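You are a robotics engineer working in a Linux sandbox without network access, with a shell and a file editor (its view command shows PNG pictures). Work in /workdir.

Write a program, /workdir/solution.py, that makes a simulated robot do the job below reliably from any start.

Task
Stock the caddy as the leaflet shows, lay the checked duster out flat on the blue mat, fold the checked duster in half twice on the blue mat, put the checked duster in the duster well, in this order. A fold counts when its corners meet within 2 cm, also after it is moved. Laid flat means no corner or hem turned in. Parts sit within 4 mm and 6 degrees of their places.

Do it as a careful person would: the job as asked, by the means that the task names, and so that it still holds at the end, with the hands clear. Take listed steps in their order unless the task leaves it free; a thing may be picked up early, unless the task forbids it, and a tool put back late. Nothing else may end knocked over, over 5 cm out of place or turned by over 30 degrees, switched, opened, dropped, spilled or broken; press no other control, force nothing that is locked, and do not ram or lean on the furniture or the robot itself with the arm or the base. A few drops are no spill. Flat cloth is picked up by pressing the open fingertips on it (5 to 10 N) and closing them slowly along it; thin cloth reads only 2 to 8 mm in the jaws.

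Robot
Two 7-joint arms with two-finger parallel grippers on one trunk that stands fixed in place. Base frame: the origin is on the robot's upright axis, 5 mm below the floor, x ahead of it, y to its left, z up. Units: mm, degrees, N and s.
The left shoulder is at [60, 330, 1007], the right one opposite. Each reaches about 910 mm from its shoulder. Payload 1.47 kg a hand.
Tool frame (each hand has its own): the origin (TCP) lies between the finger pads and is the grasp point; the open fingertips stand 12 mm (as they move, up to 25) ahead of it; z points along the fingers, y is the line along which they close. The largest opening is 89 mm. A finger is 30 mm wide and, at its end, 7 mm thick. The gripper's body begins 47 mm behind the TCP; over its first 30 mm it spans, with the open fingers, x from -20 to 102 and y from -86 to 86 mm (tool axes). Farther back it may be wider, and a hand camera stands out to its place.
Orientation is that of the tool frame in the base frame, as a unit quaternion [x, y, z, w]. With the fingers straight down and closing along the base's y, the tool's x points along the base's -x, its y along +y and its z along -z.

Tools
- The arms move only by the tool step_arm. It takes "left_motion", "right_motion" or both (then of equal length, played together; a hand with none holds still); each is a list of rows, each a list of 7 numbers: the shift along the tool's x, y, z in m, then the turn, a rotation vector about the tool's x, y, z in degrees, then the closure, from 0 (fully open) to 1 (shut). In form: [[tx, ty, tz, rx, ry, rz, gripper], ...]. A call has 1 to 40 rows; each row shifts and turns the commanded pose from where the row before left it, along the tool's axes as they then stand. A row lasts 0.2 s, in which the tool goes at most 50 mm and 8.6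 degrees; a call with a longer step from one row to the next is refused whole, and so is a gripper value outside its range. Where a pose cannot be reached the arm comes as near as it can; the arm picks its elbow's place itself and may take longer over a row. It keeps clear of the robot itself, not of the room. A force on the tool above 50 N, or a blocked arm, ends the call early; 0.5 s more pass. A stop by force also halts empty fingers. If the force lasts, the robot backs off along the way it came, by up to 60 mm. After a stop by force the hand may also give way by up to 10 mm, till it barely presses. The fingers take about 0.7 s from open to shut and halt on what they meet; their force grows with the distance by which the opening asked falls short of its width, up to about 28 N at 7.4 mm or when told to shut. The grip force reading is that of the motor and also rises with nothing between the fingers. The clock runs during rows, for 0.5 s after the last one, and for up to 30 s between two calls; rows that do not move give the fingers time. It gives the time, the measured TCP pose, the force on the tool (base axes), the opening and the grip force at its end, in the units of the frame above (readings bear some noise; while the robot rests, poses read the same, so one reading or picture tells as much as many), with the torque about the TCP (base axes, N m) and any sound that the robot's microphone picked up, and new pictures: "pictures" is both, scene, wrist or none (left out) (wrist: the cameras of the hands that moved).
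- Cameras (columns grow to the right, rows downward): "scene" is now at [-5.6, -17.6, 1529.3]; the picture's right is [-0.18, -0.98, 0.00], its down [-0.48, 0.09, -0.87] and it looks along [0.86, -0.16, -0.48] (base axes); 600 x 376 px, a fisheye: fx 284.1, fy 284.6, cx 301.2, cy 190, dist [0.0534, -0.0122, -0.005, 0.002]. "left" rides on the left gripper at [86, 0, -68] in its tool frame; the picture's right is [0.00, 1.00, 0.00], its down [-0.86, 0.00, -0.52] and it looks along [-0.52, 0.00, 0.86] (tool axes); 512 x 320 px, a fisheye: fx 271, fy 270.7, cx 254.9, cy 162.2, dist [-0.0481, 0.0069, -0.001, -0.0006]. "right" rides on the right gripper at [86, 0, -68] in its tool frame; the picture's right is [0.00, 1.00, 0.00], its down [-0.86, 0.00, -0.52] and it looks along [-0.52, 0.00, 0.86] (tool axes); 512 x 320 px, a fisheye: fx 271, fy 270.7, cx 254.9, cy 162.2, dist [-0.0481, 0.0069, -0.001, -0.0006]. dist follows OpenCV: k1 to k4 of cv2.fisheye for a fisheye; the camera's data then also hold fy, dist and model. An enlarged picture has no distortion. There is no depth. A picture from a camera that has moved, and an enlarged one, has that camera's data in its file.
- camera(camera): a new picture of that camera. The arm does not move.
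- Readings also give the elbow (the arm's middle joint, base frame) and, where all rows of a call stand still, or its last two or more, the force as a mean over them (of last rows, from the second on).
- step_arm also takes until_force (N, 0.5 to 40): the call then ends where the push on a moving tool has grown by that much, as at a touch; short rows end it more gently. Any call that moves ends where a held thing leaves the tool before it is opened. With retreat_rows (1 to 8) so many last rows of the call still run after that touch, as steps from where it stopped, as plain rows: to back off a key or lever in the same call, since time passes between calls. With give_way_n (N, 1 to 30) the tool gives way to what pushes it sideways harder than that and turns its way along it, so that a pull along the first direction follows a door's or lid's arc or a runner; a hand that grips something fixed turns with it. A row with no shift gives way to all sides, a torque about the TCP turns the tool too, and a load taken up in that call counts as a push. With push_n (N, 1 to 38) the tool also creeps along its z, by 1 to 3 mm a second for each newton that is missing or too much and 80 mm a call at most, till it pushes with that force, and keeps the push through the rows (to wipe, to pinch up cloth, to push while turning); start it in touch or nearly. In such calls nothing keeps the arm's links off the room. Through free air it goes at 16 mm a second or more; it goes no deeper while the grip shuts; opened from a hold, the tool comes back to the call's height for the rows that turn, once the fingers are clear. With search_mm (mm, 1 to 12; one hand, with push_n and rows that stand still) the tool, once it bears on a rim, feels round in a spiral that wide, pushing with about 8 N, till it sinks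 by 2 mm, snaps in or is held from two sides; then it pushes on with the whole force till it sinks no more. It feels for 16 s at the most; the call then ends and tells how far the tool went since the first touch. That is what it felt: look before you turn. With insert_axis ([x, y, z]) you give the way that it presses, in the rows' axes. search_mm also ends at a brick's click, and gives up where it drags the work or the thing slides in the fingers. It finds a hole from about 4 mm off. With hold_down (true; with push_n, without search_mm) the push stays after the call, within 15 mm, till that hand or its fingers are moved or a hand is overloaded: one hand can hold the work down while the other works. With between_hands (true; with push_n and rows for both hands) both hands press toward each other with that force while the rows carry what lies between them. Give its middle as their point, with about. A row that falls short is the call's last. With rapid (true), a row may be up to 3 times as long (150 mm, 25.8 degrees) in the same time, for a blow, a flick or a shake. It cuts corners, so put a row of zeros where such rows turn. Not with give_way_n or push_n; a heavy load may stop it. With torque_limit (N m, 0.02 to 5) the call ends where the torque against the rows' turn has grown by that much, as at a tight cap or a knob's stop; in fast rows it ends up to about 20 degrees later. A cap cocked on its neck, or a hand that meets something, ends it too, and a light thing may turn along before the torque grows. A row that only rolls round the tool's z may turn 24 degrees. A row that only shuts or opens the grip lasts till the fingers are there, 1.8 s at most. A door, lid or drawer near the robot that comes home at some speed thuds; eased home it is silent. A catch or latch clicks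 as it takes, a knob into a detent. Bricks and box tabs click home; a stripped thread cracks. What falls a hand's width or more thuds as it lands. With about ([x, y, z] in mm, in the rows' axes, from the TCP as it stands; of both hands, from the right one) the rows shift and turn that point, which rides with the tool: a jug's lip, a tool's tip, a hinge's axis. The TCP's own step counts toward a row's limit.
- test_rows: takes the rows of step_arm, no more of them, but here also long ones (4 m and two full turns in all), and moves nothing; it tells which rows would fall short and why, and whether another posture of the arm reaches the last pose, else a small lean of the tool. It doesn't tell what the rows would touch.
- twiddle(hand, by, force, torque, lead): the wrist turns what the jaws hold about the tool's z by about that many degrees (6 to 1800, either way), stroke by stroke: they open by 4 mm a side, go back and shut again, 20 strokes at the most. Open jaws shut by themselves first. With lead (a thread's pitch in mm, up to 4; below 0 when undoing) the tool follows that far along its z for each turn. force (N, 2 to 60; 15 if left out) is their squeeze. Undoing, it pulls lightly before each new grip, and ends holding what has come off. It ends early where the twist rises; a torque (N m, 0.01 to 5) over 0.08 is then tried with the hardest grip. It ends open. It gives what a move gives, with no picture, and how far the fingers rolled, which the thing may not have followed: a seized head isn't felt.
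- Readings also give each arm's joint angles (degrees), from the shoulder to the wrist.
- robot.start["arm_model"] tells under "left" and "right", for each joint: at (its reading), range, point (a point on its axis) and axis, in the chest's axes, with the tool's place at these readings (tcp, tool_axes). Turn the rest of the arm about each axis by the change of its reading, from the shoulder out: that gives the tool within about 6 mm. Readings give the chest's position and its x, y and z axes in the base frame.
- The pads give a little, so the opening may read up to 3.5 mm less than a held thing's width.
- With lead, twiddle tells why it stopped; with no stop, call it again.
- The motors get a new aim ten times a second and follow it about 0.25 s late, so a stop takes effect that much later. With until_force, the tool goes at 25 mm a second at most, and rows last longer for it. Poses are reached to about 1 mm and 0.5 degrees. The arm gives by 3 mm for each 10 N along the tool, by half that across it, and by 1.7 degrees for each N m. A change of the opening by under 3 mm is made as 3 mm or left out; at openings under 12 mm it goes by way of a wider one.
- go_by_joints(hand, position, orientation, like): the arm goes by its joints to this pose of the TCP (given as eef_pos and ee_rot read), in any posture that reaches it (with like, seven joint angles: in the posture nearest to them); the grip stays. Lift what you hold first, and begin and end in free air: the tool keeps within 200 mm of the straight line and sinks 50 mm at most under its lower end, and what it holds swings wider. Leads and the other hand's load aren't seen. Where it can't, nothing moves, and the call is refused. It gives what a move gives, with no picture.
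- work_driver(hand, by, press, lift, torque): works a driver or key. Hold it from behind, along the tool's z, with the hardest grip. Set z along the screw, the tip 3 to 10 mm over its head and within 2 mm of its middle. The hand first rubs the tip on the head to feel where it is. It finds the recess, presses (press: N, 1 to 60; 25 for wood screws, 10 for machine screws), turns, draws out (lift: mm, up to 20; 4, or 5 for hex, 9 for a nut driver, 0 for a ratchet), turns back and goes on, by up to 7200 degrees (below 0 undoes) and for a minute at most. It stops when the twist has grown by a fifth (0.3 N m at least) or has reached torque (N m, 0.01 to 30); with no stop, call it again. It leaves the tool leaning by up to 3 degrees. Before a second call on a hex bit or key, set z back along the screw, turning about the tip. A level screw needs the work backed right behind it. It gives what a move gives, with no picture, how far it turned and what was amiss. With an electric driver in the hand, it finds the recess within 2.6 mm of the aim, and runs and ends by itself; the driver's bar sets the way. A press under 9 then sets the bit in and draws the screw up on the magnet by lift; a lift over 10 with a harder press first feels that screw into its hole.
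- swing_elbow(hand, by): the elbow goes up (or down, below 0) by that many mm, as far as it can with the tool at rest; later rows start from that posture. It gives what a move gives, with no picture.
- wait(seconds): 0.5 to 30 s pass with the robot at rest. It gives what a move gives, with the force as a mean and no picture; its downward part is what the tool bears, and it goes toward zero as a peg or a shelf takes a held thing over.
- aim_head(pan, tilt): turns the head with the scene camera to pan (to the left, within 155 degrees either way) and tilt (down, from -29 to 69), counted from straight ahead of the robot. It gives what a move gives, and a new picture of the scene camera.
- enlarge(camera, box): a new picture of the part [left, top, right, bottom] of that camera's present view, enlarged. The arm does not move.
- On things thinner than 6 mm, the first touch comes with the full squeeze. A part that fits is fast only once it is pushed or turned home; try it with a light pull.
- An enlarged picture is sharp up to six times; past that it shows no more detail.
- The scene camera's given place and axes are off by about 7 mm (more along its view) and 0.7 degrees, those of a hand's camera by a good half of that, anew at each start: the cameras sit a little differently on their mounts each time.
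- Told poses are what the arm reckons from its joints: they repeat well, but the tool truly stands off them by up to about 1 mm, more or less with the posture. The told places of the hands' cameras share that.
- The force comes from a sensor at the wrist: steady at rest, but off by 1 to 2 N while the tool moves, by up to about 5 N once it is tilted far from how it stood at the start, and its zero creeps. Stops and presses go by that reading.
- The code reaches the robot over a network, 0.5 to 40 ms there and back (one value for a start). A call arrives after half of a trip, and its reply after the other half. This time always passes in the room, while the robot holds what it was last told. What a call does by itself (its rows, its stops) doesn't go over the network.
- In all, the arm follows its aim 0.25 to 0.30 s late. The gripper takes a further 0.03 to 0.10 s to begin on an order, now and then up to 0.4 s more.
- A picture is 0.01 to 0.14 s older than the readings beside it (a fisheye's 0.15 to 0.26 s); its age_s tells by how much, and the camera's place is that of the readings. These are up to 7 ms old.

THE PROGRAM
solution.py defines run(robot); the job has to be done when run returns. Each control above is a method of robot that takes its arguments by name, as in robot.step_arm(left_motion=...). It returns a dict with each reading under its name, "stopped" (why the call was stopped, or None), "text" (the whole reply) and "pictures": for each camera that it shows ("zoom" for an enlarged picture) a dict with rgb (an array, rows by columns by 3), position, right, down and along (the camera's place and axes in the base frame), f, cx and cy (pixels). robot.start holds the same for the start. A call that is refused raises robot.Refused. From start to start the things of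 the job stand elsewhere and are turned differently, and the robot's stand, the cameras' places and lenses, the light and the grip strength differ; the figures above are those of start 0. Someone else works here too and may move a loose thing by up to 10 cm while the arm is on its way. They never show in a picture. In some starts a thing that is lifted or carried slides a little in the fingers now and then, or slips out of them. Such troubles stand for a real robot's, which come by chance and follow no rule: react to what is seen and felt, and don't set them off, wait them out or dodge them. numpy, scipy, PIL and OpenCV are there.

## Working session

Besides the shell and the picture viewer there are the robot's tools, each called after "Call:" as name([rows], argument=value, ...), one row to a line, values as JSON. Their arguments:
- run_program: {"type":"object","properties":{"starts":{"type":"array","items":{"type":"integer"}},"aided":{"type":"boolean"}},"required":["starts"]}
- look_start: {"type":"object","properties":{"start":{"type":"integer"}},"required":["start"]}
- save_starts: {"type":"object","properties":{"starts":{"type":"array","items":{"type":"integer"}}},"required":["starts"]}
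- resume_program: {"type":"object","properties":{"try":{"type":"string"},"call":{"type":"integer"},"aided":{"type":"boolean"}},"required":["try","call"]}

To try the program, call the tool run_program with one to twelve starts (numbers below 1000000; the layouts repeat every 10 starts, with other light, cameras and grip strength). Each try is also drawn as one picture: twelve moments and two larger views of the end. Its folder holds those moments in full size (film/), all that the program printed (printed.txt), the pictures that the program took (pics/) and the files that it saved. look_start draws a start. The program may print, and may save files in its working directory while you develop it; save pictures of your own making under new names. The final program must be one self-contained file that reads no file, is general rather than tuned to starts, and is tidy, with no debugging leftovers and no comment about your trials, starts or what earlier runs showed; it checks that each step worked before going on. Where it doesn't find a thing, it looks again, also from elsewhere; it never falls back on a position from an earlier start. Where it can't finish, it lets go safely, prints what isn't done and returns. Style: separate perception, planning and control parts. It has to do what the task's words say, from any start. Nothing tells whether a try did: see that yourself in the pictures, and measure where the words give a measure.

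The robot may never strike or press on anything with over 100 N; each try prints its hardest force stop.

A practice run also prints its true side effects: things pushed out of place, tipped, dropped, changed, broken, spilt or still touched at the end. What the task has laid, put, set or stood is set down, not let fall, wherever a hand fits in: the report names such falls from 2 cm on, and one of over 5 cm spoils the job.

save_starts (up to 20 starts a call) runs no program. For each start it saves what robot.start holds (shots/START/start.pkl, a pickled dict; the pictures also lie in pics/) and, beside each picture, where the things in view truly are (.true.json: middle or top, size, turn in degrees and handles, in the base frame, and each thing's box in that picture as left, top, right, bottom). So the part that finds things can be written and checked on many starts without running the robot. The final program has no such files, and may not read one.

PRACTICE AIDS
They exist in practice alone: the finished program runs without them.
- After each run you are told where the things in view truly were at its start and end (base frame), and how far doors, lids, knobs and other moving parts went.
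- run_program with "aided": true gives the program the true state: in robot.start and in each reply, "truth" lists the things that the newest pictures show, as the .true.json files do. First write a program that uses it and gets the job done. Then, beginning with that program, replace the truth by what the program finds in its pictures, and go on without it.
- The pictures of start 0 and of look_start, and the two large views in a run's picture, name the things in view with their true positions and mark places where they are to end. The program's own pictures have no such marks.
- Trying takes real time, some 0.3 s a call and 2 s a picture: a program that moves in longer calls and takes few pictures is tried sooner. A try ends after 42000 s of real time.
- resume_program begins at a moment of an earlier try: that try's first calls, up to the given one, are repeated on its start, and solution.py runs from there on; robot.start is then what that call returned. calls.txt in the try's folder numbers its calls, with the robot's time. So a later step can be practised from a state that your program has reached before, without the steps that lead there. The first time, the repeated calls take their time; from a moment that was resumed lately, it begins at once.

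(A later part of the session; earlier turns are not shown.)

```bash
cd /workdir && cat src/p92_stock.py
```

```text
# ======================================================================================
# The job: stocking the caddy
# ======================================================================================

OVER_ALL_PARTS, TRIES_PER_PART = 160, 9
TILE_PLACES = (70, -230, 370, -500)


class Stocker:
    """Brings each part to its seat."""

    def __init__(self, site):
        self.site, self.arms, self.cameras = site, site.arms, site.cameras
        self.tiles = {}

    def stock(self):
        tries = dict.fromkeys(PARTS, 0)
        self.take_stock()
        while part := next((part for part in self.missing() if tries[part] < TRIES_PER_PART), None):
            tries[part] += 1
            try:
                self.bring(part)
            except Trouble:
                log("TROUBLE", traceback.format_exc().splitlines()[-1])  # DEV
                self.let_go()
            self.take_stock()

    def missing(self):
        poses = self.site.parts
        return [part for part in PARTS if part not in poses or not part.is_seated(poses[part], self.site.caddy)]

    def tile(self, y):
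        if y not in self.tiles:
            DEV["tag"] = "tile"  # DEV
            self.tiles[y] = self.cameras.look("scene", self.site.caddy([-60, y, 20]), 280)
        return self.tiles[y]

    def take_stock(self):
        """Looks from the head where the caddy and all parts are now."""
        site = self.site
        self.arms.park(PARKED)
        self.tiles.clear()
        site.follow_caddy(self.tile(TILE_PLACES[0]))
        for part in PARTS:
            self.look_for(part, ((self.tile(y), propped) for propped in (False, True) for y in TILE_PLACES))
        log("STOCK", DEV["n"], off_truth(site.caddy, "duster well"), " ".join(f"{p.colour}:{DEV['scores'][p]:.2f}{'S' * (p not in self.missing())}/{part_error(p, site.parts.get(p))}" for p in PARTS))  # DEV

    def look_for(self, part, searches):
        """Goes through the searches until one shows the part for sure, and notes its likeliest pose."""
        site, best = self.site, (LIKELY, None)
        for view, propped in searches:
            score, pose = self.find(part, [view], propped)
            if score > best[0] and view.within(view.project(part.box(pose).corners())).all():
                best = score, pose
                if score > SURE or part.is_seated(pose, site.caddy):
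                    break
        site.parts.pop(part, None)
        if best[1]:
            site.parts[part] = best[1]
        DEV.setdefault("scores", {})[part] = best[0]  # DEV

    def find(self, part, views, propped):
        site = self.site
        hints = part.usual_poses(site.caddy) + [pose for known, pose in site.parts.items() if known is part]
        return find_part(part, views, hints, site.relief(without=part, margin=0), site.obstacles(without=part), propped)

    def sweep(self):
        """Searches with the hands' cameras, which see behind what hides a part from the head."""
        for hand, spots in (("left", ((-150, 0), (50, 0), (50, 280), (-150, 280))), ("right", ((-150, -260), (30, -260)))):
            for spot in spots:
                place = self.site.caddy([*spot, 0])
                self.arms.travel({hand: tool_pose(place + [-40, 0, OVER_ALL_PARTS + 60], 0, (15, 0))}, settle=3)
                view = self.cameras.look(hand, place, 220)
                yield from ((view, propped) for propped in (False, True))
            self.arms.park(PARKED)

    def bring(self, part):
        """Moves a part to its seat, or to where it can be gripped better."""
        if part not in self.site.parts:
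            self.look_for(part, self.sweep())
            self.arms.park(PARKED)
        if part not in self.site.parts:
            raise Trouble(f"the {part.name} is not to be seen")
        relief = self.site.relief(without=part, margin=0)
        transfer = self.inspect(part, relief)
        hold = self.pick(part, transfer)
        ends = transfer.pick, transfer.place
        level = carrying_height(transfer.hand, part, transfer.grasp, ends, relief)
        self.arms.move({transfer.hand: [*(Pose(at_height(end.p, level), end.R) for end in ends),
                                        transfer.place.shifted((part.mouth + STRAIGHT_RISE) * UP)]}, speed=110, settle=3)
        self.put(part, transfer, hold, relief)
        self.site.parts[part] = transfer.goal

    def inspect(self, part, relief):
        """Looks at the part from two sides, one of them close above, and plans its transfer."""
        site, place, best = self.site, self.site.parts[part].p, (0.0, None)
        draft = plan_stocking(part, site.parts[part], site.caddy, relief)
        DEV["tag"] = "close"  # DEV
        hand, views = draft.hand, [self.cameras.look("scene", place, 130)]
        self.arms.closure[hand] = 0.0
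        for spin in (0, -np.copysign(100, wrist_roll(hand, draft.pick))):
            yaw = tool_coordinates(hand, draft.pick)[3] + spin
            above = tool_pose(at_height(place, site.caddy.p[2] + OVER_ALL_PARTS), yaw)
            self.arms.travel({hand: [above.shifted(40 * UP), above]}, settle=3)
            DEV["tag"] = "above"  # DEV
            views.append(self.cameras.look(hand, place, 120))
            best = max(best, self.find(part, views[-2:], propped=bool(spin)), key=lambda found: found[0])
            log("inspect", DEV["n"], part.name, best[0], part_error(part, best[1], True))  # DEV
            if best[0] > SURE:
                break
        if best[0] < LIKELY:
            raise Trouble(f"the {part.name} is not where it was")
        site.parts[part] = best[1]
        transfer = plan_stocking(part, best[1], site.caddy, relief)
        if transfer.hand != hand:
            self.arms.park(PARKED)
        return transfer

    def pick(self, part, transfer):
        """Grips the part and lifts it; gives its presumed pose in the tool's frame."""
        arms, hand, pose, width = self.arms, transfer.hand, transfer.pick, transfer.grasp.width
        log("pick", hand, width, transfer.grasp.tool([0, 0, fingertip_lead(width)]), tool_coordinates(hand, pose)[3:], tool_coordinates(hand, transfer.place)[3:], self.site.caddy.local(transfer.goal.p))  # DEV
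        arms.closure[hand] = closure_for(width + PICK_SLACK)
        arms.move({hand: Pose(at_height(pose.p, self.site.caddy.p[2] + OVER_ALL_PARTS), pose.R)})
        arms.touch(hand, [within_reach(hand, pose.shifted(rise * UP)) for rise in (STRAIGHT_RISE, 0)], 4)
        log("   at", arms.pose(hand).p - pose.p, angle_between(arms.pose(hand).R, pose.R), arms.force(hand))  # DEV
        if norm(arms.pose(hand).p - pose.p) > 4:
            raise Trouble("something is in the fingers' way")
        arms.grip({hand: width - part.squeeze}, rows=4)
        hold = transfer.grasp.tool.inverse().shifted(arms.pose(hand).local(pose.p) * (1, 0, 1))
        arms.move({hand: pose.shifted(STRAIGHT_RISE * UP)}, speed=45, settle=0)
        log("   held", arms.opening(hand), arms.state[f"{hand}_grip_force"], arms.force(hand))  # DEV
        if abs(arms.opening(hand) - width + 1) > 3.5:
            raise Trouble(f"the {part.name} is not between the fingers")
        return hold

    def put(self, part, transfer, hold, relief):
        """Sets the part down as it sits in the jaws by now; if it does not go home, it goes into the well."""
        arms, hand, width = self.arms, transfer.hand, transfer.grasp.width
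        goal = transfer.place * transfer.grasp.tool.inverse()
        for attempt in range(3):
            sure, hold = self.check_hold(part, hand, hold)
            place = goal * hold.inverse()
            if not (sure and has_room(hand, place.shifted(2 * UP), width, RELEASE_SLACK, relief)):
                break
            above = within_reach(hand, place.shifted((part.mouth + 8) * UP))
            arms.touch(hand, above, 5)
            if self.lower(hand, place, feel=attempt > 0):
                return self.release(hand)
            arms.move({hand: above.shifted(10 * UP)}, speed=45, settle=3)
        self.set_aside(hand, resting_place(hand, part, hold, width, self.site.caddy, relief))

    def check_hold(self, part, hand, hold):
        """Whether the hand's camera shows how the part sits, and its pose in the tool's frame: hold, unless it has slid."""
        tool = self.arms.pose(hand)
        DEV["tag"] = "held"  # DEV
        score, seen = held_part(part, self.cameras.look(hand, tool(hold.p), 85), tool, hold, self.site.obstacles(part))
        log("   hold", DEV["n"], score, seen([0, 0, -part.size[2] / 2]) - hold([0, 0, -part.size[2] / 2]), angle_between(seen.R, hold.R), "true", part_error(part, tool * hold, True), "seen", part_error(part, tool * seen))  # DEV
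        return score > 0.45, seen if norm(part.box(seen).corners() - part.box(hold).corners()).max() > 2.5 else hold

    def lower(self, hand, place, feel):
        """Lowers the held part gently, and may feel for the opening; tells whether it got all the way down."""
        arms = self.arms
        for force, speed in ((4, 12), (8, 6)):
            arms.touch(hand, place.shifted(-UP), force, speed)
            log("   lowered", arms.pose(hand).p - place.p, arms.force(hand), arms.state["stopped"] is not None)  # DEV
            if arms.pose(hand).p[2] <= place.p[2] + 4:
                return True
        if feel:
            arms.play({hand: arms.still(hand, 8)}, push_n=8, search_mm=4, insert_axis=(-arms.pose(hand).R[2]).tolist())
            log("   felt", arms.pose(hand).p - place.p, arms.force(hand), arms.state["text"].splitlines()[-1][:200])  # DEV
        return arms.pose(hand).p[2] <= place.p[2] + 6

    def set_aside(self, hand, place):
        level = self.site.caddy.p[2] + OVER_ALL_PARTS + 70
        self.arms.move({hand: [Pose(at_height(pose.p, level), pose.R) for pose in (self.arms.pose(hand), place)]}, speed=110)
        self.arms.touch(hand, within_reach(hand, place), 3)
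        self.release(hand)

    def release(self, hand):
        arms = self.arms
        arms.grip({hand: arms.opening(hand) + RELEASE_SLACK + 1}, rows=3)
        arms.lift([hand], STRAIGHT_RISE, 45)
        arms.lift([hand], max(self.site.caddy.p[2] + OVER_ALL_PARTS + 20 - arms.pose(hand).p[2], 1), 150)

    def let_go(self):
        """Frees the hands after a mishap: what one still holds is put into the well."""
        arms = self.arms
        for hand in HANDS:
            if arms.opening(hand) > MAX_OPENING * (1 - arms.closure[hand]) + 1.5:
                with contextlib.suppress(Trouble):
                    self.set_aside(hand, tool_pose(self.site.caddy([0, 0, 25]), tool_coordinates(hand, arms.pose(hand))[3]))
            if arms.pose(hand).p[2] < self.site.caddy.p[2] + OVER_ALL_PARTS:
                self.release(hand)
```

```bash
cd /workdir && cat src/p1_base.py src/p3_see.py
```

```text
"""Stock a blackboard caddy, then spread, fold and stow the checked duster.

Lengths are in mm and angles in degrees, in the robot's base frame unless said otherwise.
The file has five parts: models of the things, perception, planning, control and the job.
"""
import contextlib
import functools
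import itertools
from dataclasses import dataclass, replace

import cv2
import numpy as np
from scipy import ndimage
from scipy.spatial.transform import Rotation

# ======================================================================================
# Geometry and models of the things
# ======================================================================================

UP = np.array([0.0, 0.0, 1.0])
HANDS = ("left", "right")


class Trouble(Exception):
    """A step did not work out as planned."""


def vec(*values):
    return np.array(values, float)


def norm(v):
    return np.linalg.norm(v, axis=-1)


def unit(v):
    v = np.asarray(v, float)
    return v / np.maximum(norm(v), 1e-9)[..., None]


def wrap(angle, period=360.0):
    return (angle + period / 2) % period - period / 2


def heading(v):
    return float(np.degrees(np.arctan2(v[1], v[0])))


def toward(angle):
    """The level unit vector with this heading."""
    return vec(np.cos(np.radians(angle)), np.sin(np.radians(angle)), 0)


def at_height(point, z):
    return vec(point[0], point[1], z)


def turn(rotvec):
    return cv2.Rodrigues(np.radians(np.asarray(rotvec, float)))[0]


def turn_z(angle):
    return turn([0, 0, angle])


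def angle_between(a, b):
    """The angle between two rotation matrices."""
    return float(np.degrees(np.arccos(np.clip((np.trace(a.T @ b) - 1) / 2, -1, 1))))


class Pose:
    """A rigid frame: origin p and axes R (columns). Calling it maps points out of the frame."""

    def __init__(self, p=(0, 0, 0), R=None):
        self.p = np.array(p, float)
        self.R = np.eye(3) if R is None else np.array(R, float)

    def __call__(self, points):
        return np.asarray(points, float) @ self.R.T + self.p

    def __mul__(self, other):
        return Pose(self(other.p), self.R @ other.R)

    def local(self, points):
        return (np.asarray(points, float) - self.p) @ self.R

    def inverse(self):
        return Pose(-self.p @ self.R, self.R.T)

    def shifted(self, shift):
        return Pose(self.p + shift, self.R)

    def nudged(self, change):
        """This frame after a shift and a turn (six numbers) along its own axes."""
        return self * Pose(change[:3], turn(change[3:]))

    def slid(self, change):
        """This frame after a shift along the base's axes and a turn about the vertical."""
        return Pose(self.p + change[:3], turn_z(change[3]) @ self.R)

    @property
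    def yaw(self):
        return heading(self.R[:, 0])


@dataclass
class Box:
    pose: Pose
    size: np.ndarray
    kind: str = ""

    @staticmethod
    def spanning(xs, ys, zs, kind=""):
        span = np.array([xs, ys, zs], float)
        return Box(Pose(span.mean(1)), np.ptp(span, axis=1), kind)

    def placed(self, frame):
        return Box(frame * self.pose, self.size, self.kind)

    def corners(self):
        return self.pose(np.array(list(itertools.product((-0.5, 0.5), repeat=3))) * self.size)

    def distance(self, points):
        """Signed distance of points from the surface, negative inside."""
        out = np.abs(self.pose.local(points)) - self.size / 2
        return norm(np.maximum(out, 0)) + np.minimum(out.max(-1), 0)

    def hit(self, origin, rays):
        """How far each ray runs before it enters the box; infinite where it misses."""
        start, way = self.pose.local(origin), rays @ self.pose.R
        way = np.where(np.abs(way) < 1e-9, 1e-9, way)
        a, b = (-self.size / 2 - start) / way, (self.size / 2 - start) / way
        enter, leave = np.minimum(a, b).max(-1), np.maximum(a, b).min(-1)
        return np.where((enter < leave) & (enter > 0), enter, np.inf)

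    def edge_points(self, spacing):
        """Points along the twelve edges, and the edges' directions there."""
        points, directions = [], []
        for axis in range(3):
            count = max(1, int(self.size[axis] / spacing))
            for signs in itertools.product((-0.5, 0.5), repeat=2):
                row = np.tile(np.insert(signs, axis, 0.0), (count, 1))
                row[:, axis] = (np.arange(count) + 1) / (count + 1) - 0.5
                points.append(row * self.size)
                directions.append(np.tile(self.pose.R[:, axis], (count, 1)))
        return self.pose(np.vstack(points)), np.vstack(directions)

    def face_points(self, spacing):
        """Points spread over the six faces, and the outward directions there."""
        points, normals = [], []
        for axis, side in itertools.product(range(3), (-1, 1)):
            spans = [np.linspace(-s / 2, s / 2, 2 * max(int(s / spacing), 1) + 1)[1::2] for s in self.size]
            spans[axis] = [side * self.size[axis] / 2]
            points.append(np.array(list(itertools.product(*spans))))
            normals.append(np.tile(side * self.pose.R[:, axis], (len(points[-1]), 1)))
        return self.pose(np.vstack(points)), np.vstack(normals)


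@dataclass
class Rim:
    """A level rectangle that shows as an edge: its inside (sign 1) or outside (-1) has the mark."""
    centre: tuple
    size: tuple
    mark: str
    sign: int = 1
    leeway: float = 0.03
    sides: tuple = ((0, -1), (1, -1), (1, 1), (0, 1))

    def points(self):
        """Points along the sides, and the outward directions there."""
        points, outward = [], []
        for axis, side in self.sides:
            length = self.size[1 - axis]
            row = np.zeros((int(1.5 * np.sqrt(length)), 3))
            row[:, axis] = side * self.size[axis] / 2
            row[:, 1 - axis] = np.linspace(-1, 1, len(row)) * (length / 2 - 5)
            points.append(row + self.centre)
            outward.append(np.tile(side * np.eye(3)[axis], (len(row), 1)))
        return np.vstack(points), np.vstack(outward)


@dataclass
class Model:
    """A thing that lies level: its boxes, how much each of their colours tells, and its rims."""
    boxes: list
    weights: dict
    rims: list


def walls(centre, inner, thickness, height, kind):
    """The four walls round a rectangular pocket."""
    (x, y), a, b, t = centre, inner[0] / 2, inner[1] / 2, thickness
    return ([Box.spanning((x + s * a, x + s * (a + t)), (y - b - t, y + b + t), (0, height), kind) for s in (-1, 1)]
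            + [Box.spanning((x - a, x + a), (y + s * b, y + s * (b + t)), (0, height), kind) for s in (-1, 1)])


# ======================================================================================
# Perception: pictures, edges and model fitting
# ======================================================================================

def told_pose(picture):
    axes = np.array([picture["right"], picture["down"], picture["along"]], float).T
    return Pose(picture["position"], Rotation.from_matrix(axes).as_matrix())


def fisheye_pixel(lens, local):
    """Where a point in the camera's frame shows in its whole (fisheye) picture."""
    off_axis = np.arctan2(norm(local[:2]), local[2])
    radius = lens["f"] * off_axis * np.polyval([*lens.get("dist", [])[::-1], 1], off_axis ** 2)
    return vec(lens["cx"], lens["cy"]) + radius * unit(local[:2])


class View:
    """An enlarged (pinhole) picture with its camera's pose, corrected for the mounting error."""

    def __init__(self, picture, mount=np.zeros(6), white=np.ones(3), screens=()):
        self.raw = picture["rgb"].astype(np.float32)
        self.told = told_pose(picture)
        self.f, self.centre = picture["f"], vec(picture["cx"], picture["cy"])
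        self.screens = list(screens)
        self.correct(mount)
        self.balance(white)

    def correct(self, mount):
        self.pose = self.told.nudged(mount)

    def balance(self, white):
        self.rgb = self.raw / np.asarray(white, np.float32)
        hsv = cv2.cvtColor(cv2.GaussianBlur(self.rgb, (0, 0), 0.8), cv2.COLOR_RGB2HSV)
        self.hue, self.saturation, self.value = cv2.split(hsv)
        self.likenesses = {}

    def project(self, points):
        local = self.pose.local(points)
        return self.centre + self.f * local[..., :2] / np.maximum(local[..., 2:], 1.0)

    def rays(self, pixels):
        flat = (np.asarray(pixels, float) - self.centre) / self.f
        return unit(np.concatenate([flat, np.ones_like(flat[..., :1])], -1) @ self.pose.R.T)

    def on_level(self, pixels, z):
        """Where the rays through these pixels meet the level z."""
        rays = self.rays(pixels)
        return self.pose.p + rays * ((z - self.pose.p[2]) / np.minimum(rays[..., 2:], -1e-3))

    def within(self, pixels, margin=3):
        limit = vec(*self.raw.shape[1::-1]) - 1 - margin
        return np.all((pixels > margin) & (pixels < limit), -1)

    def scale_at(self, points):
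        """Pixels per mm."""
        return self.f / np.maximum(self.pose.local(points)[..., 2], 1.0)

    def sees(self, points, boxes=()):
        """Which points lie in the picture, hidden neither by the boxes nor by the hands."""
        offset = points - self.pose.p
        rays, reach = unit(offset), norm(offset)
        seen = self.within(self.project(points))
        for box in [*boxes, *self.screens]:
            seen &= box.hit(self.pose.p, rays) > reach - 0.5
        return seen

    def plan(self, image, frame, half, step):
        """The image drawn onto the x-y plane of frame: rows run along x and columns along y."""
        shape = (2 * np.asarray(half) / step).astype(int) + 1
        basis = np.column_stack([frame.R[:, 1] * step, frame.R[:, 0] * step,
                                 frame([-half[0], -half[1], 0]) - self.pose.p])
        lens = np.array([[self.f, 0, self.centre[0]], [0, self.f, self.centre[1]], [0, 0, 1]])
        return cv2.warpPerspective(np.asarray(image, np.float32), lens @ self.pose.R.T @ basis,
                                   (int(shape[1]), int(shape[0])), flags=cv2.INTER_LINEAR | cv2.WARP_INVERSE_MAP)

    def likeness(self, colour):
        """How well each pixel matches a named colour, from 0 to 1."""
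        if colour not in self.likenesses:
            hue, spread, low, high = COLOURS[colour]
            fit = np.minimum.reduce([(spread - np.abs(wrap(self.hue - hue))) / 6, (self.saturation - low) / 0.06,
                                     (high - self.saturation) / 0.06, (self.value - 8) / 6])
            self.likenesses[colour] = np.clip(0.5 + fit, 0, 1).astype(np.float32)
        return self.likenesses[colour]


def sample(image, pixels):
    """Interpolated values of an image at pixel positions of any shape."""
    pixels = np.asarray(pixels, np.float32)
    flat = pixels.reshape(-1, 2)
    padded = np.zeros((len(flat) // 1024 + 1, 1024, 2), np.float32)
    padded.reshape(-1, 2)[:len(flat)] = flat
    values = cv2.remap(image, padded, None, cv2.INTER_LINEAR, borderMode=cv2.BORDER_REPLICATE)
    return values.reshape(-1, *image.shape[2:])[:len(flat)].reshape(pixels.shape[:-1] + image.shape[2:])


def white_point(view):
    """The camera's colour cast, taken from the bright, nearly grey surfaces in view."""
    pixels = cv2.GaussianBlur(view.raw, (0, 0), 2).reshape(-1, 3)
    darkest = pixels.min(1)
    grey = (darkest > 0.62 * pixels.max(1)) & (pixels.max(1) < 250)
    if grey.sum() < 500:
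        return np.ones(3)
    bright = pixels[grey & (darkest > 0.7 * np.percentile(darkest[grey], 98))]
    return np.median(bright / bright.mean(1, keepdims=True), axis=0)


def edge_normals(view, points, directions):
    pixels = view.project(points)
    along = unit(view.project(points + directions) - pixels)
    return pixels, np.stack([-along[:, 1], along[:, 0]], -1)


def find_edges(view, pixels, normals, reach, inside=None, leeway=0.0):
    """Searches up to reach pixels along each normal for a colour step; gives its place and contrast.

    With inside, a likeness picture, steps count by how far that likeness falls along the normal, plus leeway.
    """
    if len(pixels) == 0:
        return pixels, np.zeros(0)
    steps = np.arange(-np.ceil(reach) - 2, np.ceil(reach) + 2.1, 0.5)
    line = pixels[:, None] + steps[None, :, None] * normals[:, None]
    side = normals[:, None, ::-1] * [1, -1]
    profile = np.mean([sample(view.rgb, line + k * side) for k in (-2, -1, 0, 1, 2)], axis=0)
    slope = 2 * norm(ndimage.gaussian_filter1d(profile, 1.4, axis=1, order=1, mode="nearest"))
    peak = (slope >= np.roll(slope, 1, 1)) & (slope > np.roll(slope, -1, 1)) & (np.abs(steps) <= reach)
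    score = np.sqrt(slope) * peak * np.exp(-0.7 * (steps / reach) ** 2)
    if inside is not None:
        like = sample(inside, line)
        score *= np.clip(np.roll(like, 4, 1) - np.roll(like, -4, 1), 0.0, 0.5) + leeway
    rows, best = np.arange(len(pixels)), np.clip(score.argmax(1), 1, len(steps) - 2)
    before, at, after = (slope[rows, best + k] for k in (-1, 0, 1))
    offset = steps[best] + np.clip(0.25 * (before - after) / np.minimum(before - 2 * at + after, -1e-6), -0.5, 0.5)
    contrast = (score[rows, best] > 0) * at / (norm(profile[rows, best]) + 40)
    return pixels + offset[:, None] * normals, contrast


def solve(residuals, start, prior, scale, rounds=3):
    """Robust Gauss-Newton steps; each parameter is held near zero with its prior deviation."""
    x, hold = np.array(start, float), 1 / np.asarray(prior, float) ** 2
    for _ in range(rounds):
        r = residuals(x)
        slopes = np.stack([(residuals(x + 0.01 * e) - r) / 0.01 for e in np.eye(len(x))], -1)
        weighted = slopes.T / (1 + (r / scale) ** 2) ** 2
        x -= np.linalg.solve(weighted @ slopes + np.diag(hold), weighted @ r + hold * x)
    return x


class Outline:
    """Where the rims of a model were found in a view."""

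    def __init__(self, view, frame, rims, reach, others=()):
        parts, self.expected = [], 0
        for rim in rims:
            points, outward = rim.points()
            seen = view.sees(frame(points), others)
            points, outward = points[seen], outward[seen]
            pixels, normals = edge_normals(view, frame(points), np.cross(outward, UP) @ frame.R.T)
            normals *= np.sign(np.sum(normals * (view.project(frame(points + outward)) - pixels), -1))[:, None]
            inside = np.log(view.value + 10) if rim.mark == "bright" else view.likeness(rim.mark)
            found, contrast = find_edges(view, pixels, normals * rim.sign, reach, inside, rim.leeway)
            parts.append([part[contrast > 0.025] for part in (points, found, normals)])
            self.expected += len(points)
        self.view = view
        self.points, self.found, self.normals = map(np.vstack, zip(*parts))

    def misses(self, frame):
        return np.sum((self.view.project(frame(self.points)) - self.found) * self.normals, -1)

    def support(self, frame):
        """The share of the expected border that lies where the model puts it."""
        return float(np.sum(np.abs(self.misses(frame)) < 1.2)) / max(self.expected, 30)


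def model_template(boxes, weights, ray, step):
    """How the boxes look along ray, drawn onto their frame's x-y plane: the borders of each weighted colour."""
    shadows = [(box.corners() - np.outer(box.corners()[:, 2], ray / ray[2]))[:, :2] for box in boxes]
    low, high = np.vstack(shadows).min(0) - 18, np.vstack(shadows).max(0) + 18
    owner = np.full(((high - low) / step).astype(int), -1, np.int16)
    for k in sorted(range(len(boxes)), key=lambda k: (boxes[k].pose.p[2] > 0, -boxes[k].pose.p @ ray)):
        cv2.fillConvexPoly(owner, cv2.convexHull((16 * (shadows[k] - low)[:, ::-1] / step).astype(np.int32)), k, shift=4)
    kinds = np.array([box.kind for box in boxes] + ["ground"])[owner]
    layers = np.dstack([(kinds == colour) * np.float32(weight) for colour, weight in weights.items()])
    return (layers - ndimage.gaussian_filter(layers, (3, 3, 0))) * (kinds != "")[..., None], low


def match_model(view, model, around, half, heights, yaws):
    """The level frame near around at which the model best matches the view's patches of colour."""
    step, best = 3.0, (-np.inf, None)
    template, low = model_template(model.boxes, model.weights, -around.local(view.pose.p), step)
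    patches = np.dstack([2 * view.likeness(colour) - 1 for colour in model.weights])
    for height, yaw in itertools.product(heights, yaws):
        frame = around.slid(vec(0, 0, height, yaw))
        scores = cv2.matchTemplate(view.plan(patches, frame, half, step), template, cv2.TM_CCORR)
        _, score, _, (column, row) = cv2.minMaxLoc(scores)
        if score > best[0]:
            best = score, frame * Pose([row * step - half[0] - low[0], column * step - half[1] - low[1], 0])
    return best[1]


def fit_model(view, frame, rims, reaches, prior=(30, 30, 30, 5), others=()):
    """Refines a level frame on one view's edges; gives it with its support."""
    change = np.zeros(4)
    for reach in reaches:
        outline = Outline(view, frame.slid(change), rims, reach, others)
        change = solve(lambda x: outline.misses(frame.slid(x)), change, prior, reach / 1.5)
    return frame.slid(change), outline.support(frame.slid(change))


def locate_model(view, model, around, heights, yaws):
    """A model's frame as one view puts it: matched by colour, then fitted to the edges from several starts."""
    guess = match_model(view, model, around, (290, 360), heights, yaws)
    fits = []
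    for shift in itertools.product((0, -5, 5), repeat=2):
        fits.append(fit_model(view, guess.slid(vec(*shift, 0, 0)), model.rims, (5, 3, 2) if any(shift) else (8, 5, 3, 2)))
        if fits[-1][1] > 0.85:
            break
    return max(fits, key=lambda fit: fit[1])


def fit_sights(views, models, seen_frames, frames, frame_prior):
    """Fits a camera's mounting error and a common shift of the frames; gives both, and their support.

    Each view shows a model that is presumed at its frame, and that this view alone puts at its seen frame.
    """
    def misses(x, outlines):
        for view in views:
            view.correct(x[:6])
        return np.concatenate([o.misses(frame.slid(x[6:])) for o, frame in zip(outlines, frames) if o])

    alone = [Outline(view, seen, model.rims, 2) for view, seen, model in zip(views, seen_frames, models)]
    prior, results = (*MOUNT_DEVIATION, *frame_prior), []
    for doubted in (None, *alone):
        x, outlines = np.zeros(10), [None if outline is doubted else outline for outline in alone]
        for scale in (100, 8, 3):
            x = solve(lambda y: misses(y, outlines), x, prior, scale)
        for reach in (4, 3, 2, 2):
            misses(x, outlines)
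            outlines = [Outline(v, frame.slid(x[6:]), m.rims, reach) for v, frame, m in zip(views, frames, models)]
            x = solve(lambda y: misses(y, outlines), x, prior, reach - 0.5)
        misses(x, outlines)
        results.append((x[:6], x[6:], min(o.support(frame.slid(x[6:])) for o, frame in zip(outlines, frames))))
        if results[-1][2] > 0.85:
            break
    return max(results, key=lambda result: result[2])


def calibrate(views, model, around, height_range):
    """A hand camera's mounting error, a model's frame and the support for both, from views in several postures."""
    fits = [locate_model(view, model, around, range(-height_range, height_range + 1, 8), (-2, 0, 2)) for view in views]
    best = max(fits, key=lambda fit: fit[1])[0]
    frame = best if height_range else Pose([*best.p[:2], around.p[2]], best.R)
    mount, change, support = fit_sights(views, [model] * len(views), [seen for seen, _ in fits], [frame] * len(views),
                                        (30, 30, height_range + 0.05, 5))
    return mount, frame.slid(change), support


def fit_mount(views, models, frames):
    """A camera's mounting error and its support, from views of models at known frames."""
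    seen = [locate_model(*sight, (-12, 0, 12), (-1, 0, 1))[0] for sight in zip(views, models, frames)]
    mount, _, support = fit_sights(views, models, seen, frames, (0.01,) * 4)
    return mount, support
```

```bash
cd /workdir && cat src/p90_site.py src/p96_run.py src/dev.py; sed -n 1,75p src/p6_plan.py; cat tmp/ph.py; cat lib.py; cat build.sh
```

```text
# ======================================================================================
# The job: finding the workplace
# ======================================================================================

WORK_AHEAD = vec(700, 150, 755)


class Site:
    """The robot with its workplace: where the caddy and the mat are, and how the cameras sit."""

    def __init__(self, robot):
        self.arms = Arms(robot)
        self.cameras = Cameras(robot, self.arms)
        self.caddy = self.mat = None
        self.parts = {}

    def obstacles(self, without=None):
        """The boxes of the caddy, its board and the parts as last seen."""
        return ([box.placed(self.caddy) for box in CADDY + BOARD]
                + [part.box(pose) for part, pose in self.parts.items() if part is not without])

    def relief(self, more=(), without=None, margin=4):
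        return Relief(self.mat, [*self.obstacles(without), *more], margin)

    def follow_caddy(self, view):
        """Takes note if the caddy has been shifted."""
        hidden_by = [part.box(pose) for part, pose in self.parts.items()]
        frame, support = fit_model(view, self.caddy, CADDY_RIMS, (5, 3, 2), (10, 10, 0.01, 2), hidden_by)
        log("caddy", frame.p - self.caddy.p, frame.yaw - self.caddy.yaw, support)  # DEV
        if support < 0.5:
            guess = match_model(view, CADDY_MODEL, self.caddy, (290, 400), (0,), range(-30, 31, 2))
            frame, support = fit_model(view, guess, CADDY_RIMS, (8, 5, 3, 2), (30, 30, 0.01, 5), hidden_by)
        if support > 0.5 and norm(frame(CADDY[0].corners()) - self.caddy(CADDY[0].corners())).max() > 1.5:
            self.caddy = frame

    def survey(self):
        self.arms.park(PARKED)
        for pan, tilt in ((8, 48), (25, 44), (-12, 44)):
            self.cameras.aim_head(pan, tilt)
            view = self.cameras.look("scene", turn_z(pan - 8) @ WORK_AHEAD, 650)
            around, yaws = Pose(WORK_AHEAD), range(-20, 21, 2)
            self.caddy = match_model(view, CADDY_MODEL, around, (400, 800), (0,), yaws)
            self.mat = match_model(view, MAT_MODEL, around.shifted(TABLE_LEVEL * UP), (400, 900), (0,), yaws)
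            if self.calibrate_hands() and self.calibrate_head():
                return
        raise Trouble("the caddy and the mat were not found")

    def calibrate_hands(self):
        """The left camera looks at the caddy and the right one at the mat, each from four sides."""
        frames = {"left": self.caddy * Pose([0, 130, 0]), "right": self.mat * Pose([0, 0, 65])}
        views = {hand: [] for hand in HANDS}
        for at, yaw, lean in (((-70, -30, 200), -80, (10, -12)), ((-180, 0, 210), 0, (58, 0)),
                              ((-70, 30, 200), 80, (10, 12)), ((-60, 0, 200), 0, (25, 0))):
            self.arms.move({hand: within_reach(hand, frames[hand] * tool_pose(at, yaw, lean)) for hand in HANDS},
                           settle=3)
            for hand in HANDS:
                views[hand].append(self.cameras.look(hand, frames[hand].p, 300))
        supports = self.fit_hands(views)
        log("hands", supports, self.cameras.mounts, off_truth(self.caddy, "duster well"), off_truth(self.mat, "blue mat"))  # DEV
        self.arms.park(PARKED)
        return min(supports) > 0.55

    def fit_hands(self, views):
        mounts = self.cameras.mounts
        mounts["left"], self.caddy, first = calibrate(views["left"], CADDY_MODEL, self.caddy, 24)
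        level = Pose([*self.mat.p[:2], self.caddy.p[2] + TABLE_LEVEL], self.mat.R)
        mounts["right"], self.mat, second = calibrate(views["right"], MAT_MODEL, level, 0)
        return first, second

    def calibrate_head(self):
        """Finds the head camera's mounting error from the caddy and the mat, whose places are known by now."""
        views = [self.cameras.look("scene", self.caddy([0, 70, 0]), 270), self.cameras.look("scene", self.mat.p, 320)]
        self.cameras.mounts["scene"], support = fit_mount(views, (CADDY_MODEL, MAT_MODEL), (self.caddy, self.mat))
        log("head", support, self.cameras.mounts["scene"])  # DEV
        return support > 0.55


# ======================================================================================
# The job: all of it
# ======================================================================================

STEPS = ("stocking the caddy", "laying the duster out flat", "folding it twice", "putting it in the well")
DUSTER_TRIES = 4


class Job:
    """Takes the steps in their order, and keeps the list of those that are not done."""

    def __init__(self, robot):
        self.site, self.to_do, self.handler = Site(robot), STEPS, None
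        DEV["site"] = self.site  # DEV

    def work(self):
        self.site.survey()
        self.stock_caddy()
        log("STOCKED")  # DEV
        self.tidy_duster()
        # The parts are looked over once more, as the duster has passed close by them.
        self.to_do = STEPS[:1]
        self.stock_caddy()

    def stock_caddy(self):
        stocker = self.handler = Stocker(self.site)
        stocker.stock()
        if stocker.missing():
            raise Trouble("not in place: " + ", ".join(part.name for part in stocker.missing()))

    def tidy_duster(self):
        """Whatever goes wrong with the duster, it is laid out anew."""
        duster = self.handler = Stower(self.site)
        for attempt in range(DUSTER_TRIES):
            try:
                self.to_do = STEPS[1:]
                sheet = duster.spread(-45 if attempt else 180)
                self.to_do = STEPS[2:]
                square = duster.fold_twice(sheet)
                self.to_do = STEPS[3:]
                return duster.stow(square)
            except Trouble:
                log("TROUBLE!", traceback.format_exc().splitlines()[-1])  # DEV
                if attempt == DUSTER_TRIES - 1:
                    raise
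                duster.let_go()

    def clear_hands(self, after_mishap):
        if after_mishap and self.handler:
            self.handler.let_go()
        self.site.arms.closure.update(dict.fromkeys(HANDS, 0.0))
        self.site.arms.park(PARKED)


def run(robot):
    job, mishap = Job(robot), False
    try:
        job.work()
    except Exception as trouble:
        log(traceback.format_exc())  # DEV
        mishap = True
        print(f"Not done: {', '.join(job.to_do)} ({trouble}).")
    with contextlib.suppress(Trouble, robot.Refused):
        job.clear_hands(mishap)


# ---------------- DEV ONLY ----------------
import pickle, builtins, time, traceback, os
np.set_printoptions(precision=1, suppress=True, linewidth=200)
DEV = dict(truth={}, time=0.0, calls=0, n=0, log=None, all=[])
def _f(a):
    if isinstance(a, (float, np.floating)): return f"{a:.2f}"
    if isinstance(a, Pose): return f"<{a.p} yaw {a.yaw:.1f} z {a.R[:,2].round(2).tolist()}>"
    if isinstance(a, (list, tuple)): return "[" + " ".join(_f(x) for x in a) + "]"
    if isinstance(a, dict): return "{" + " ".join(f"{k}:{_f(x)}" for k, x in a.items()) + "}"
    return str(a)
def log(*a):
    if DEV["log"] is None: return builtins.print(*map(_f, a)) if DEV.get("echo") else None
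    builtins.print(f"c{DEV['calls']} t{DEV['time']:.0f}", *map(_f, a), file=DEV["log"], flush=True)
class Spy:
    def __init__(self, robot):
        self.robot, self.start, self.Refused = robot, robot.start, robot.Refused
        DEV["log"] = open("log.txt", "w"); self.note(robot.start)
    def note(self, r):
        DEV["time"] = r.get("time", DEV["time"])
        if "left_elbow" in r:
            with open("states.pkl", "ab") as f: pickle.dump(dict(call=DEV["calls"], **{k: v for k, v in r.items() if k.startswith(("left_", "right_"))}), f)
        if r.get("pictures") and r.get("truth"):
            DEV["all"] = r["truth"]
            for t in r["truth"]: DEV["truth"][t["name"]] = t
    def __getattr__(self, name):
        def call(**kw):
            r = getattr(self.robot, name)(**kw); DEV["calls"] += 1; self.note(r); return r
        return call
def keep_view(name, picture, view, cams):
    DEV["n"] += 1; view.number = DEV["n"]
    site = DEV.get("site")
    fr = {k: (f.p, f.R) for k, f in (("caddy", site.caddy), ("mat", site.mat)) if f is not None} if site else {}
    pic = dict(picture); pic["rgb"] = cv2.imencode(".png", picture["rgb"])[1]
    pickle.dump(dict(name=name, picture=pic, mount=cams.mounts[name], mounts=cams.mounts, white=cams.whites[name], truth=DEV["all"], call=DEV["calls"], tag=DEV.get("tag"),
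                     hands={h: (cams.arms.pose(h).p, cams.arms.pose(h).R, cams.arms.opening(h)) for h in HANDS}, **fr), open(f"v{DEV['n']:03d}.pkl", "wb"))
def true_frame(name):
    t = DEV["truth"].get(name)
    return t and Pose(t["top"], turn_z(t["yaw"] + 90))
def off_truth(frame, name):
    t = true_frame(name)
    return None if t is None else np.r_[frame.p - t.p, wrap(frame.yaw - t.yaw)]
def true_corners():
    t = DEV["truth"].get("checked duster")
    return None if t is None else np.array(t["own_corners"])
def guarded(main):
    def run(robot):
        try: main(Spy(robot))
        except Exception as e:
            log(traceback.format_exc()); builtins.print("EXC", repr(e)[:200])
    return run
def cloth_truth(mat):
    t = DEV["truth"].get("checked duster")
    return "" if t is None else str(mat.local(true_corners()).round().astype(int).tolist()).replace(" ", "") + f" open {t['lies_open']} top {int(t['top_z'] - mat.p[2])}"
def log_cloth(D, sheet):
    log("LOOK", sheet.view.number, f"share {sheet.share:.2f}", sheet.sides().round().astype(int), f"rag {sheet.raggedness():.0f}", "|", cloth_truth(D.mat))
def log_truth(D, tag):
    if not DEV["truth"]: return
    DEV["tag"] = tag; v = D.site.cameras.look("scene", D.mat.p if norm(D.arms.pose("left").p - D.site.caddy.p) > 150 else D.site.caddy.p, 300)
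    log("  ", tag, v.number, cloth_truth(D.mat))
def spread_of(tag):
    K = true_corners(); d = norm(K[:, None] - K); M = DEV["site"].mat; L = M.local(K)
    if tag == "F1":
        o = np.argsort(L[:, 1]); log("RESULT F1", (L[o[0]] - L[o[1]]).round(), (L[o[2]] - L[o[3]]).round(), round(d[o[0], o[1]]), round(d[o[2], o[3]]))
    else: log("RESULT", tag, round(d.max()), str((L - at_height(L.mean(0), L[:, 2].min())).round().astype(int).tolist()).replace(" ", ""))
def part_error(part, pose, full=False):
    T = [t for t in DEV["all"] if t["name"].split()[-1] == part.name.split()[-1]]
    if pose is None or not T: return "-"
    t = min(T, key=lambda t: norm(pose.p - t["centre"])); tilt = np.degrees(np.arccos(np.clip(pose.R[2, 2], -1, 1)))
    if full: return f"{pose.p - t['centre']} yaw {wrap(pose.yaw - t['yaw'] + 90, 180):.1f} tilt {tilt:.0f}/{t['tilt']}"
    return f"{norm(pose.p - t['centre']):.1f}" + (f"(t{tilt:.0f}/{t['tilt']})" if abs(tilt - t["tilt"]) > 3 else "")
def record(D, tag, what):
    if not DEV["truth"]: return
    rec = dict(tag=tag, call=DEV["calls"], F=DEV.get("F"), V={k: DEV.get(k) for k in ("how", "v1", "v2")})
    if tag in ("pinched", "first"):
        log_truth(D, tag); rec.update(points={h: D.mat.local(p.point) for h, p in what.items()}, tilt={h: p.tilt for h, p in what.items()}, op={h: D.arms.opening(h) for h in what})
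    elif tag in ("FLAT", "PEEK"): rec.update(seen=D.mat.local([c.p for c in what]), blunt=[c.bluntness for c in what], quad=D.mat.local([c.p for c in DEV["quad"].corners]), qn=DEV["quad"].view.number)
    elif what is None: rec.update(at=D.mat.local(DEV["at"]))
    else: rec.update(seen=D.mat.local([c.p for c in what.corners]), share=what.share, rag=what.raggedness(), probes=DEV.get("probes"))
    K = D.mat.local(true_corners()); t = DEV["truth"]["checked duster"]; rec.update(K=K, n=DEV["n"], open=t["lies_open"], top=t["top_z"] - D.mat.p[2])
    d = norm(K[:, None] - K)
    if tag in ("F1", "TURNED", "F2", "READY", "WELL", "PROBED", "WPROBED"): log("RESULT", tag, np.sort(d, 1)[:, 1].max().round() if tag in ("F1", "TURNED") else d.max().round(), cloth_truth(D.mat) if tag == "WELL" else "")
    with open("rec.pkl", "ab") as f: pickle.dump(rec, f)
def joints(D, tag): log("J", tag, [np.round(D.arms.state[f"{h}_joint angles"]).astype(int).tolist() for h in HANDS])
def wrists(D, tag, r=60, hands=HANDS):
    DEV["tag"] = tag; v = [D.site.cameras.look(h, D.arms.pose(h)([0, 0, 25]), r).number for h in hands] if tag in DEV.get("shots", ()) else None
    log("  ", tag, v, cloth_truth(D.mat) if v else "", [D.mat.local(D.arms.pose(h)([0, 0, 25])) for h in HANDS], [D.arms.opening(h) for h in HANDS], [D.arms.force(h) for h in HANDS])


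# ======================================================================================
# Planning: what the arms can reach
# ======================================================================================

SHOULDERS = {"left": vec(60, 330, 1007), "right": vec(60, -330, 1007)}
FINGERS_DOWN = np.diag([1.0, -1.0, -1.0])


def leaning(lean):
    """The turn that leans downward fingers toward the level vector lean, by its length."""
    return turn([lean[1], -lean[0], 0])


def tool_pose(p, yaw=0.0, lean=(0, 0)):
    """A tool pose whose camera side points along yaw."""
    return Pose(p, leaning(lean) @ turn_z(yaw) @ FINGERS_DOWN)


def azimuth(hand, point):
    return heading(point - SHOULDERS[hand])


def tool_coordinates(hand, pose, roll=0.0):
    """Position, yaw and lean of a tool pose, with the yaw that needs the wrist's roll nearest to roll."""
    along = pose.R[:, 2]
    lean = np.degrees(np.arccos(np.clip(-along[2], -1, 1))) * unit(along[:2])
    middle = azimuth(hand, pose.p) + roll
    return np.r_[pose.p, middle + wrap(heading(leaning(-lean) @ pose.R[:, 0]) - middle), lean]


def wrist_roll(hand, pose):
    return tool_coordinates(hand, pose)[3] - azimuth(hand, pose.p)


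def wrist_place(hand, pose):
    along = pose.R[:, 2]
    flange = pose.p - 247 * along
    inward = SHOULDERS[hand] - flange
    return flange + 76 * unit(inward - (inward @ along) * along)


def spare_reach(hand, pose):
    """How much farther the arm could stretch at this tool pose; negative if it is out of reach."""
    return 640 - float(norm(wrist_place(hand, pose) - SHOULDERS[hand]))


def wrist_bend(hand, pose):
    """The angle from the tool up to the forearm; where it passes zero, the wrist flips over."""
    arm = wrist_place(hand, pose) - SHOULDERS[hand]
    span = norm(arm)
    forearm = np.arcsin(arm[2] / span) - np.arccos(min((351 ** 2 + span ** 2 - 298 ** 2) / (2 * 351 * span), 1))
    return float(np.degrees(forearm - np.arctan2(pose.R[2, 2], pose.R[:2, 2] @ unit(arm[:2])))) - 13


def reachable(hand, pose):
    return spare_reach(hand, pose) >= 0 and wrist_bend(hand, pose) >= 8 and abs(wrist_roll(hand, pose)) <= 145


def within_reach(hand, pose):
    """The pose, leaned away from the shoulder by as little as brings it within reach."""
    for lean in range(0, 80, 2):
        leaned = Pose(pose.p, leaning(lean * toward(azimuth(hand, pose.p))) @ pose.R)
        if spare_reach(hand, leaned) >= 0:
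            break
    return leaned


PARKED = {"left": tool_pose([540, 600, 1100]), "right": tool_pose([540, -590, 1100])}
PARKED_JOINTS = [-30, 15, 0, 80, 0, 85, -30]
CLEAR_OF_MAT = {"left": tool_pose([600, 400, 1080]), "right": PARKED["right"]}


class Relief:
import sys; sys.path.insert(0,'/workdir')
from lib import *
def ground(v,part,P): 
    ob=[b.placed(v.caddy) for b in CADDY+BOARD]+[p.box(q) for p,q in P.items() if p is not part]
    return Relief(v.mat,ob,0),ob
def draw(v,part,pose,im,col=(255,0,255)):
    for u in v.project(pose(part.contour(pose.local(v.pose.p),True)[0])): cv2.circle(im,(int(u[0]*8),int(u[1]*8)),6,col,-1,cv2.LINE_AA,3)
if __name__=='__main__':
    ims=[]
    for n in (35,38):
        v=lv('109_start131',n); P={p:p.seat(v.caddy) for p in PARTS[:4]}; part=PARTS[3]; g,ob=ground(v,part,P)
        s,pose=find_part(part,[v],part.usual_poses(v.caddy),g,ob); im=v.img.copy(); draw(v,part,pose,im); ims.append(im)
        print(n,s,v.mat.local(pose.p),colour_score(part,[v],pose,ob),edge_score(part,v,pose,ob),v.d['white'])
    for n in (78,79,80):
        v=lv('109_start131',n); P={p:p.seat(v.caddy) for p in PARTS[:5]}; part=PARTS[5]; g,ob=ground(v,part,P)
        s,pose=find_part(part,[v],part.usual_poses(v.caddy),g,ob); im=v.img.copy(); draw(v,part,pose,im); ims.append(im)
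        print(n,s,v.caddy.local(pose.p),colour_score(part,[v],pose,ob),edge_score(part,v,pose,ob),v.d['white'],v.d['name'])
    cv2.imwrite('/workdir/tmp/a.png',np.vstack([np.hstack([cv2.resize(i,(600,600)) for i in ims[:2]]),np.hstack([cv2.resize(i,(400,400)) for i in ims[2:]])])[...,::-1])
import glob,pickle,time,sys
for _f in sorted(glob.glob('/workdir/src/p[0-9]*.py'))+['/workdir/src/dev.py']: exec(compile(open(_f).read(),_f,'exec'))
from mont import mont
DEV['echo']=True
np.set_printoptions(precision=2,suppress=True,linewidth=170)
def load(s): return pickle.load(open(f'/workdir/runs/008_start{s}/views.pkl','rb'))
def tr(S,n): return [t for t in S['truth'] if t['name']==n]
def lv(f,n=None):
    """load a kept view: returns View with .d (dict), .caddy, .mat"""
    if n is not None: f=f'/workdir/runs/{f}/v{n:03d}.pkl'
    d=pickle.load(open(f,'rb')); p=d['picture']; p['rgb']=cv2.imdecode(p['rgb'],1)
    v=View(p,d['mount'],d['white'],[b.placed(Pose(a,R)) for a,R,o in d['hands'].values() for b in hand_boxes(o)])
    v.d=d; v.caddy=Pose(*d['caddy']) if 'caddy' in d else None; v.mat=Pose(*d['mat']) if 'mat' in d else None; v.img=p['rgb']; v.file=f
    return v
def draw_rims(v,frame,rims,img=None,col=(255,0,255)):
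    img=v.img.copy() if img is None else img
    for r in rims:
        for u in v.project(frame(r.points()[0])): cv2.circle(img,(int(u[0]*8),int(u[1]*8)),8,col,-1,cv2.LINE_AA,3)
    return img
def grey(a): return np.dstack([np.clip(a*255,0,255).astype(np.uint8)]*3)
def tf(v,name):
    t=[t for t in v.d['truth'] if t['name']==name]
    return Pose(t[0]['top'],turn_z(t[0]['yaw']+90)) if t else None
def tk(v):
    t=[t for t in v.d['truth'] if t['name']=='checked duster']
    return np.array(t[0]['own_corners']) if t else np.zeros((0,3))
def draw_sil(S,K=(),lines=False,tips=None):
    im=grey(.4+S.lines*8) if lines else np.clip(S.rgb*200/max(1,np.percentile(S.rgb,98)),0,255).astype(np.uint8)
    px=lambda p:tuple(int(round(a)) for a in S.pixels_at(p))
    for t in S.tips() if tips is None else tips:
        for d in (t.onward,t.backward): cv2.line(im,px(t.p),px(t.p+30*d),(255,0,255),1,cv2.LINE_AA)
        cv2.putText(im,f'{t.trueness:.2f}',px(t.p-22*t.inward+[4,-16,0]),0,.5,(255,255,255),1)
    for k in K: cv2.circle(im,px(S.view.on_level(S.view.project(k),S.frame.p[2])),5,(0,255,0),1)
    return im[70:520,70:590]
def sil(v): return Silhouette(v, v.mat * Pose([-6, -4, 0]), MAT_SIZE / 2 + [7, 10])
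def draw_sil(S,K=()):
    im=np.clip(S.rgb*210/max(1,np.percentile(S.rgb,98)),0,255).astype(np.uint8).copy()
    cv2.polylines(im,[S.pixels_at(S.outline).round().astype(np.int32)],True,(255,0,255),1)
    for k in K: cv2.circle(im,tuple(S.pixels_at(k).round().astype(int).tolist()),3,(0,255,0),-1)
    return im[::-1,::-1].copy()
def states(run):
    out=[]
    with open(f'/workdir/runs/{run}/states.pkl','rb') as f:
        while True:
            try: out.append(pickle.load(f))
            except EOFError: return out
def bright(im,size=None):
    im=np.clip(im*min(2.5,210/np.percentile(im,98)),0,255).astype(np.uint8)
    return im if size is None else cv2.resize(im,size,interpolation=cv2.INTER_AREA)
def draw_part(v,part,pose,size=150,half=75,poses=()):
    im=bright(v.img).copy(); u=v.project(pose.p); h=half*v.scale_at(pose.p)
    M=np.array([[size/2/h,0,size/2-u[0]*size/2/h],[0,size/2/h,size/2-u[1]*size/2/h]]); im=cv2.warpAffine(im,M,(size,size))
    for P,c in zip((pose,*poses),((0,255,0),(255,0,255))):
        for q in v.project(P(part.contour(P.local(v.pose.p))[0]))@M[:,:2].T+M[:,2]: cv2.circle(im,tuple((q*8).astype(int).tolist()),4,c,-1,cv2.LINE_AA,3)
    return im
#!/bin/bash
# build.sh exp/NAME.py -> dev build with that run(); build.sh final -> stripped build
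cd /workdir
if [ "$1" = final ]; then cat src/p[0-9]*.py | grep -v '# DEV' > solution.py
else cat src/p[0-9]*.py src/dev.py "$@" > solution.py; fi
python3 -m py_compile solution.py && wc -l solution.py
```

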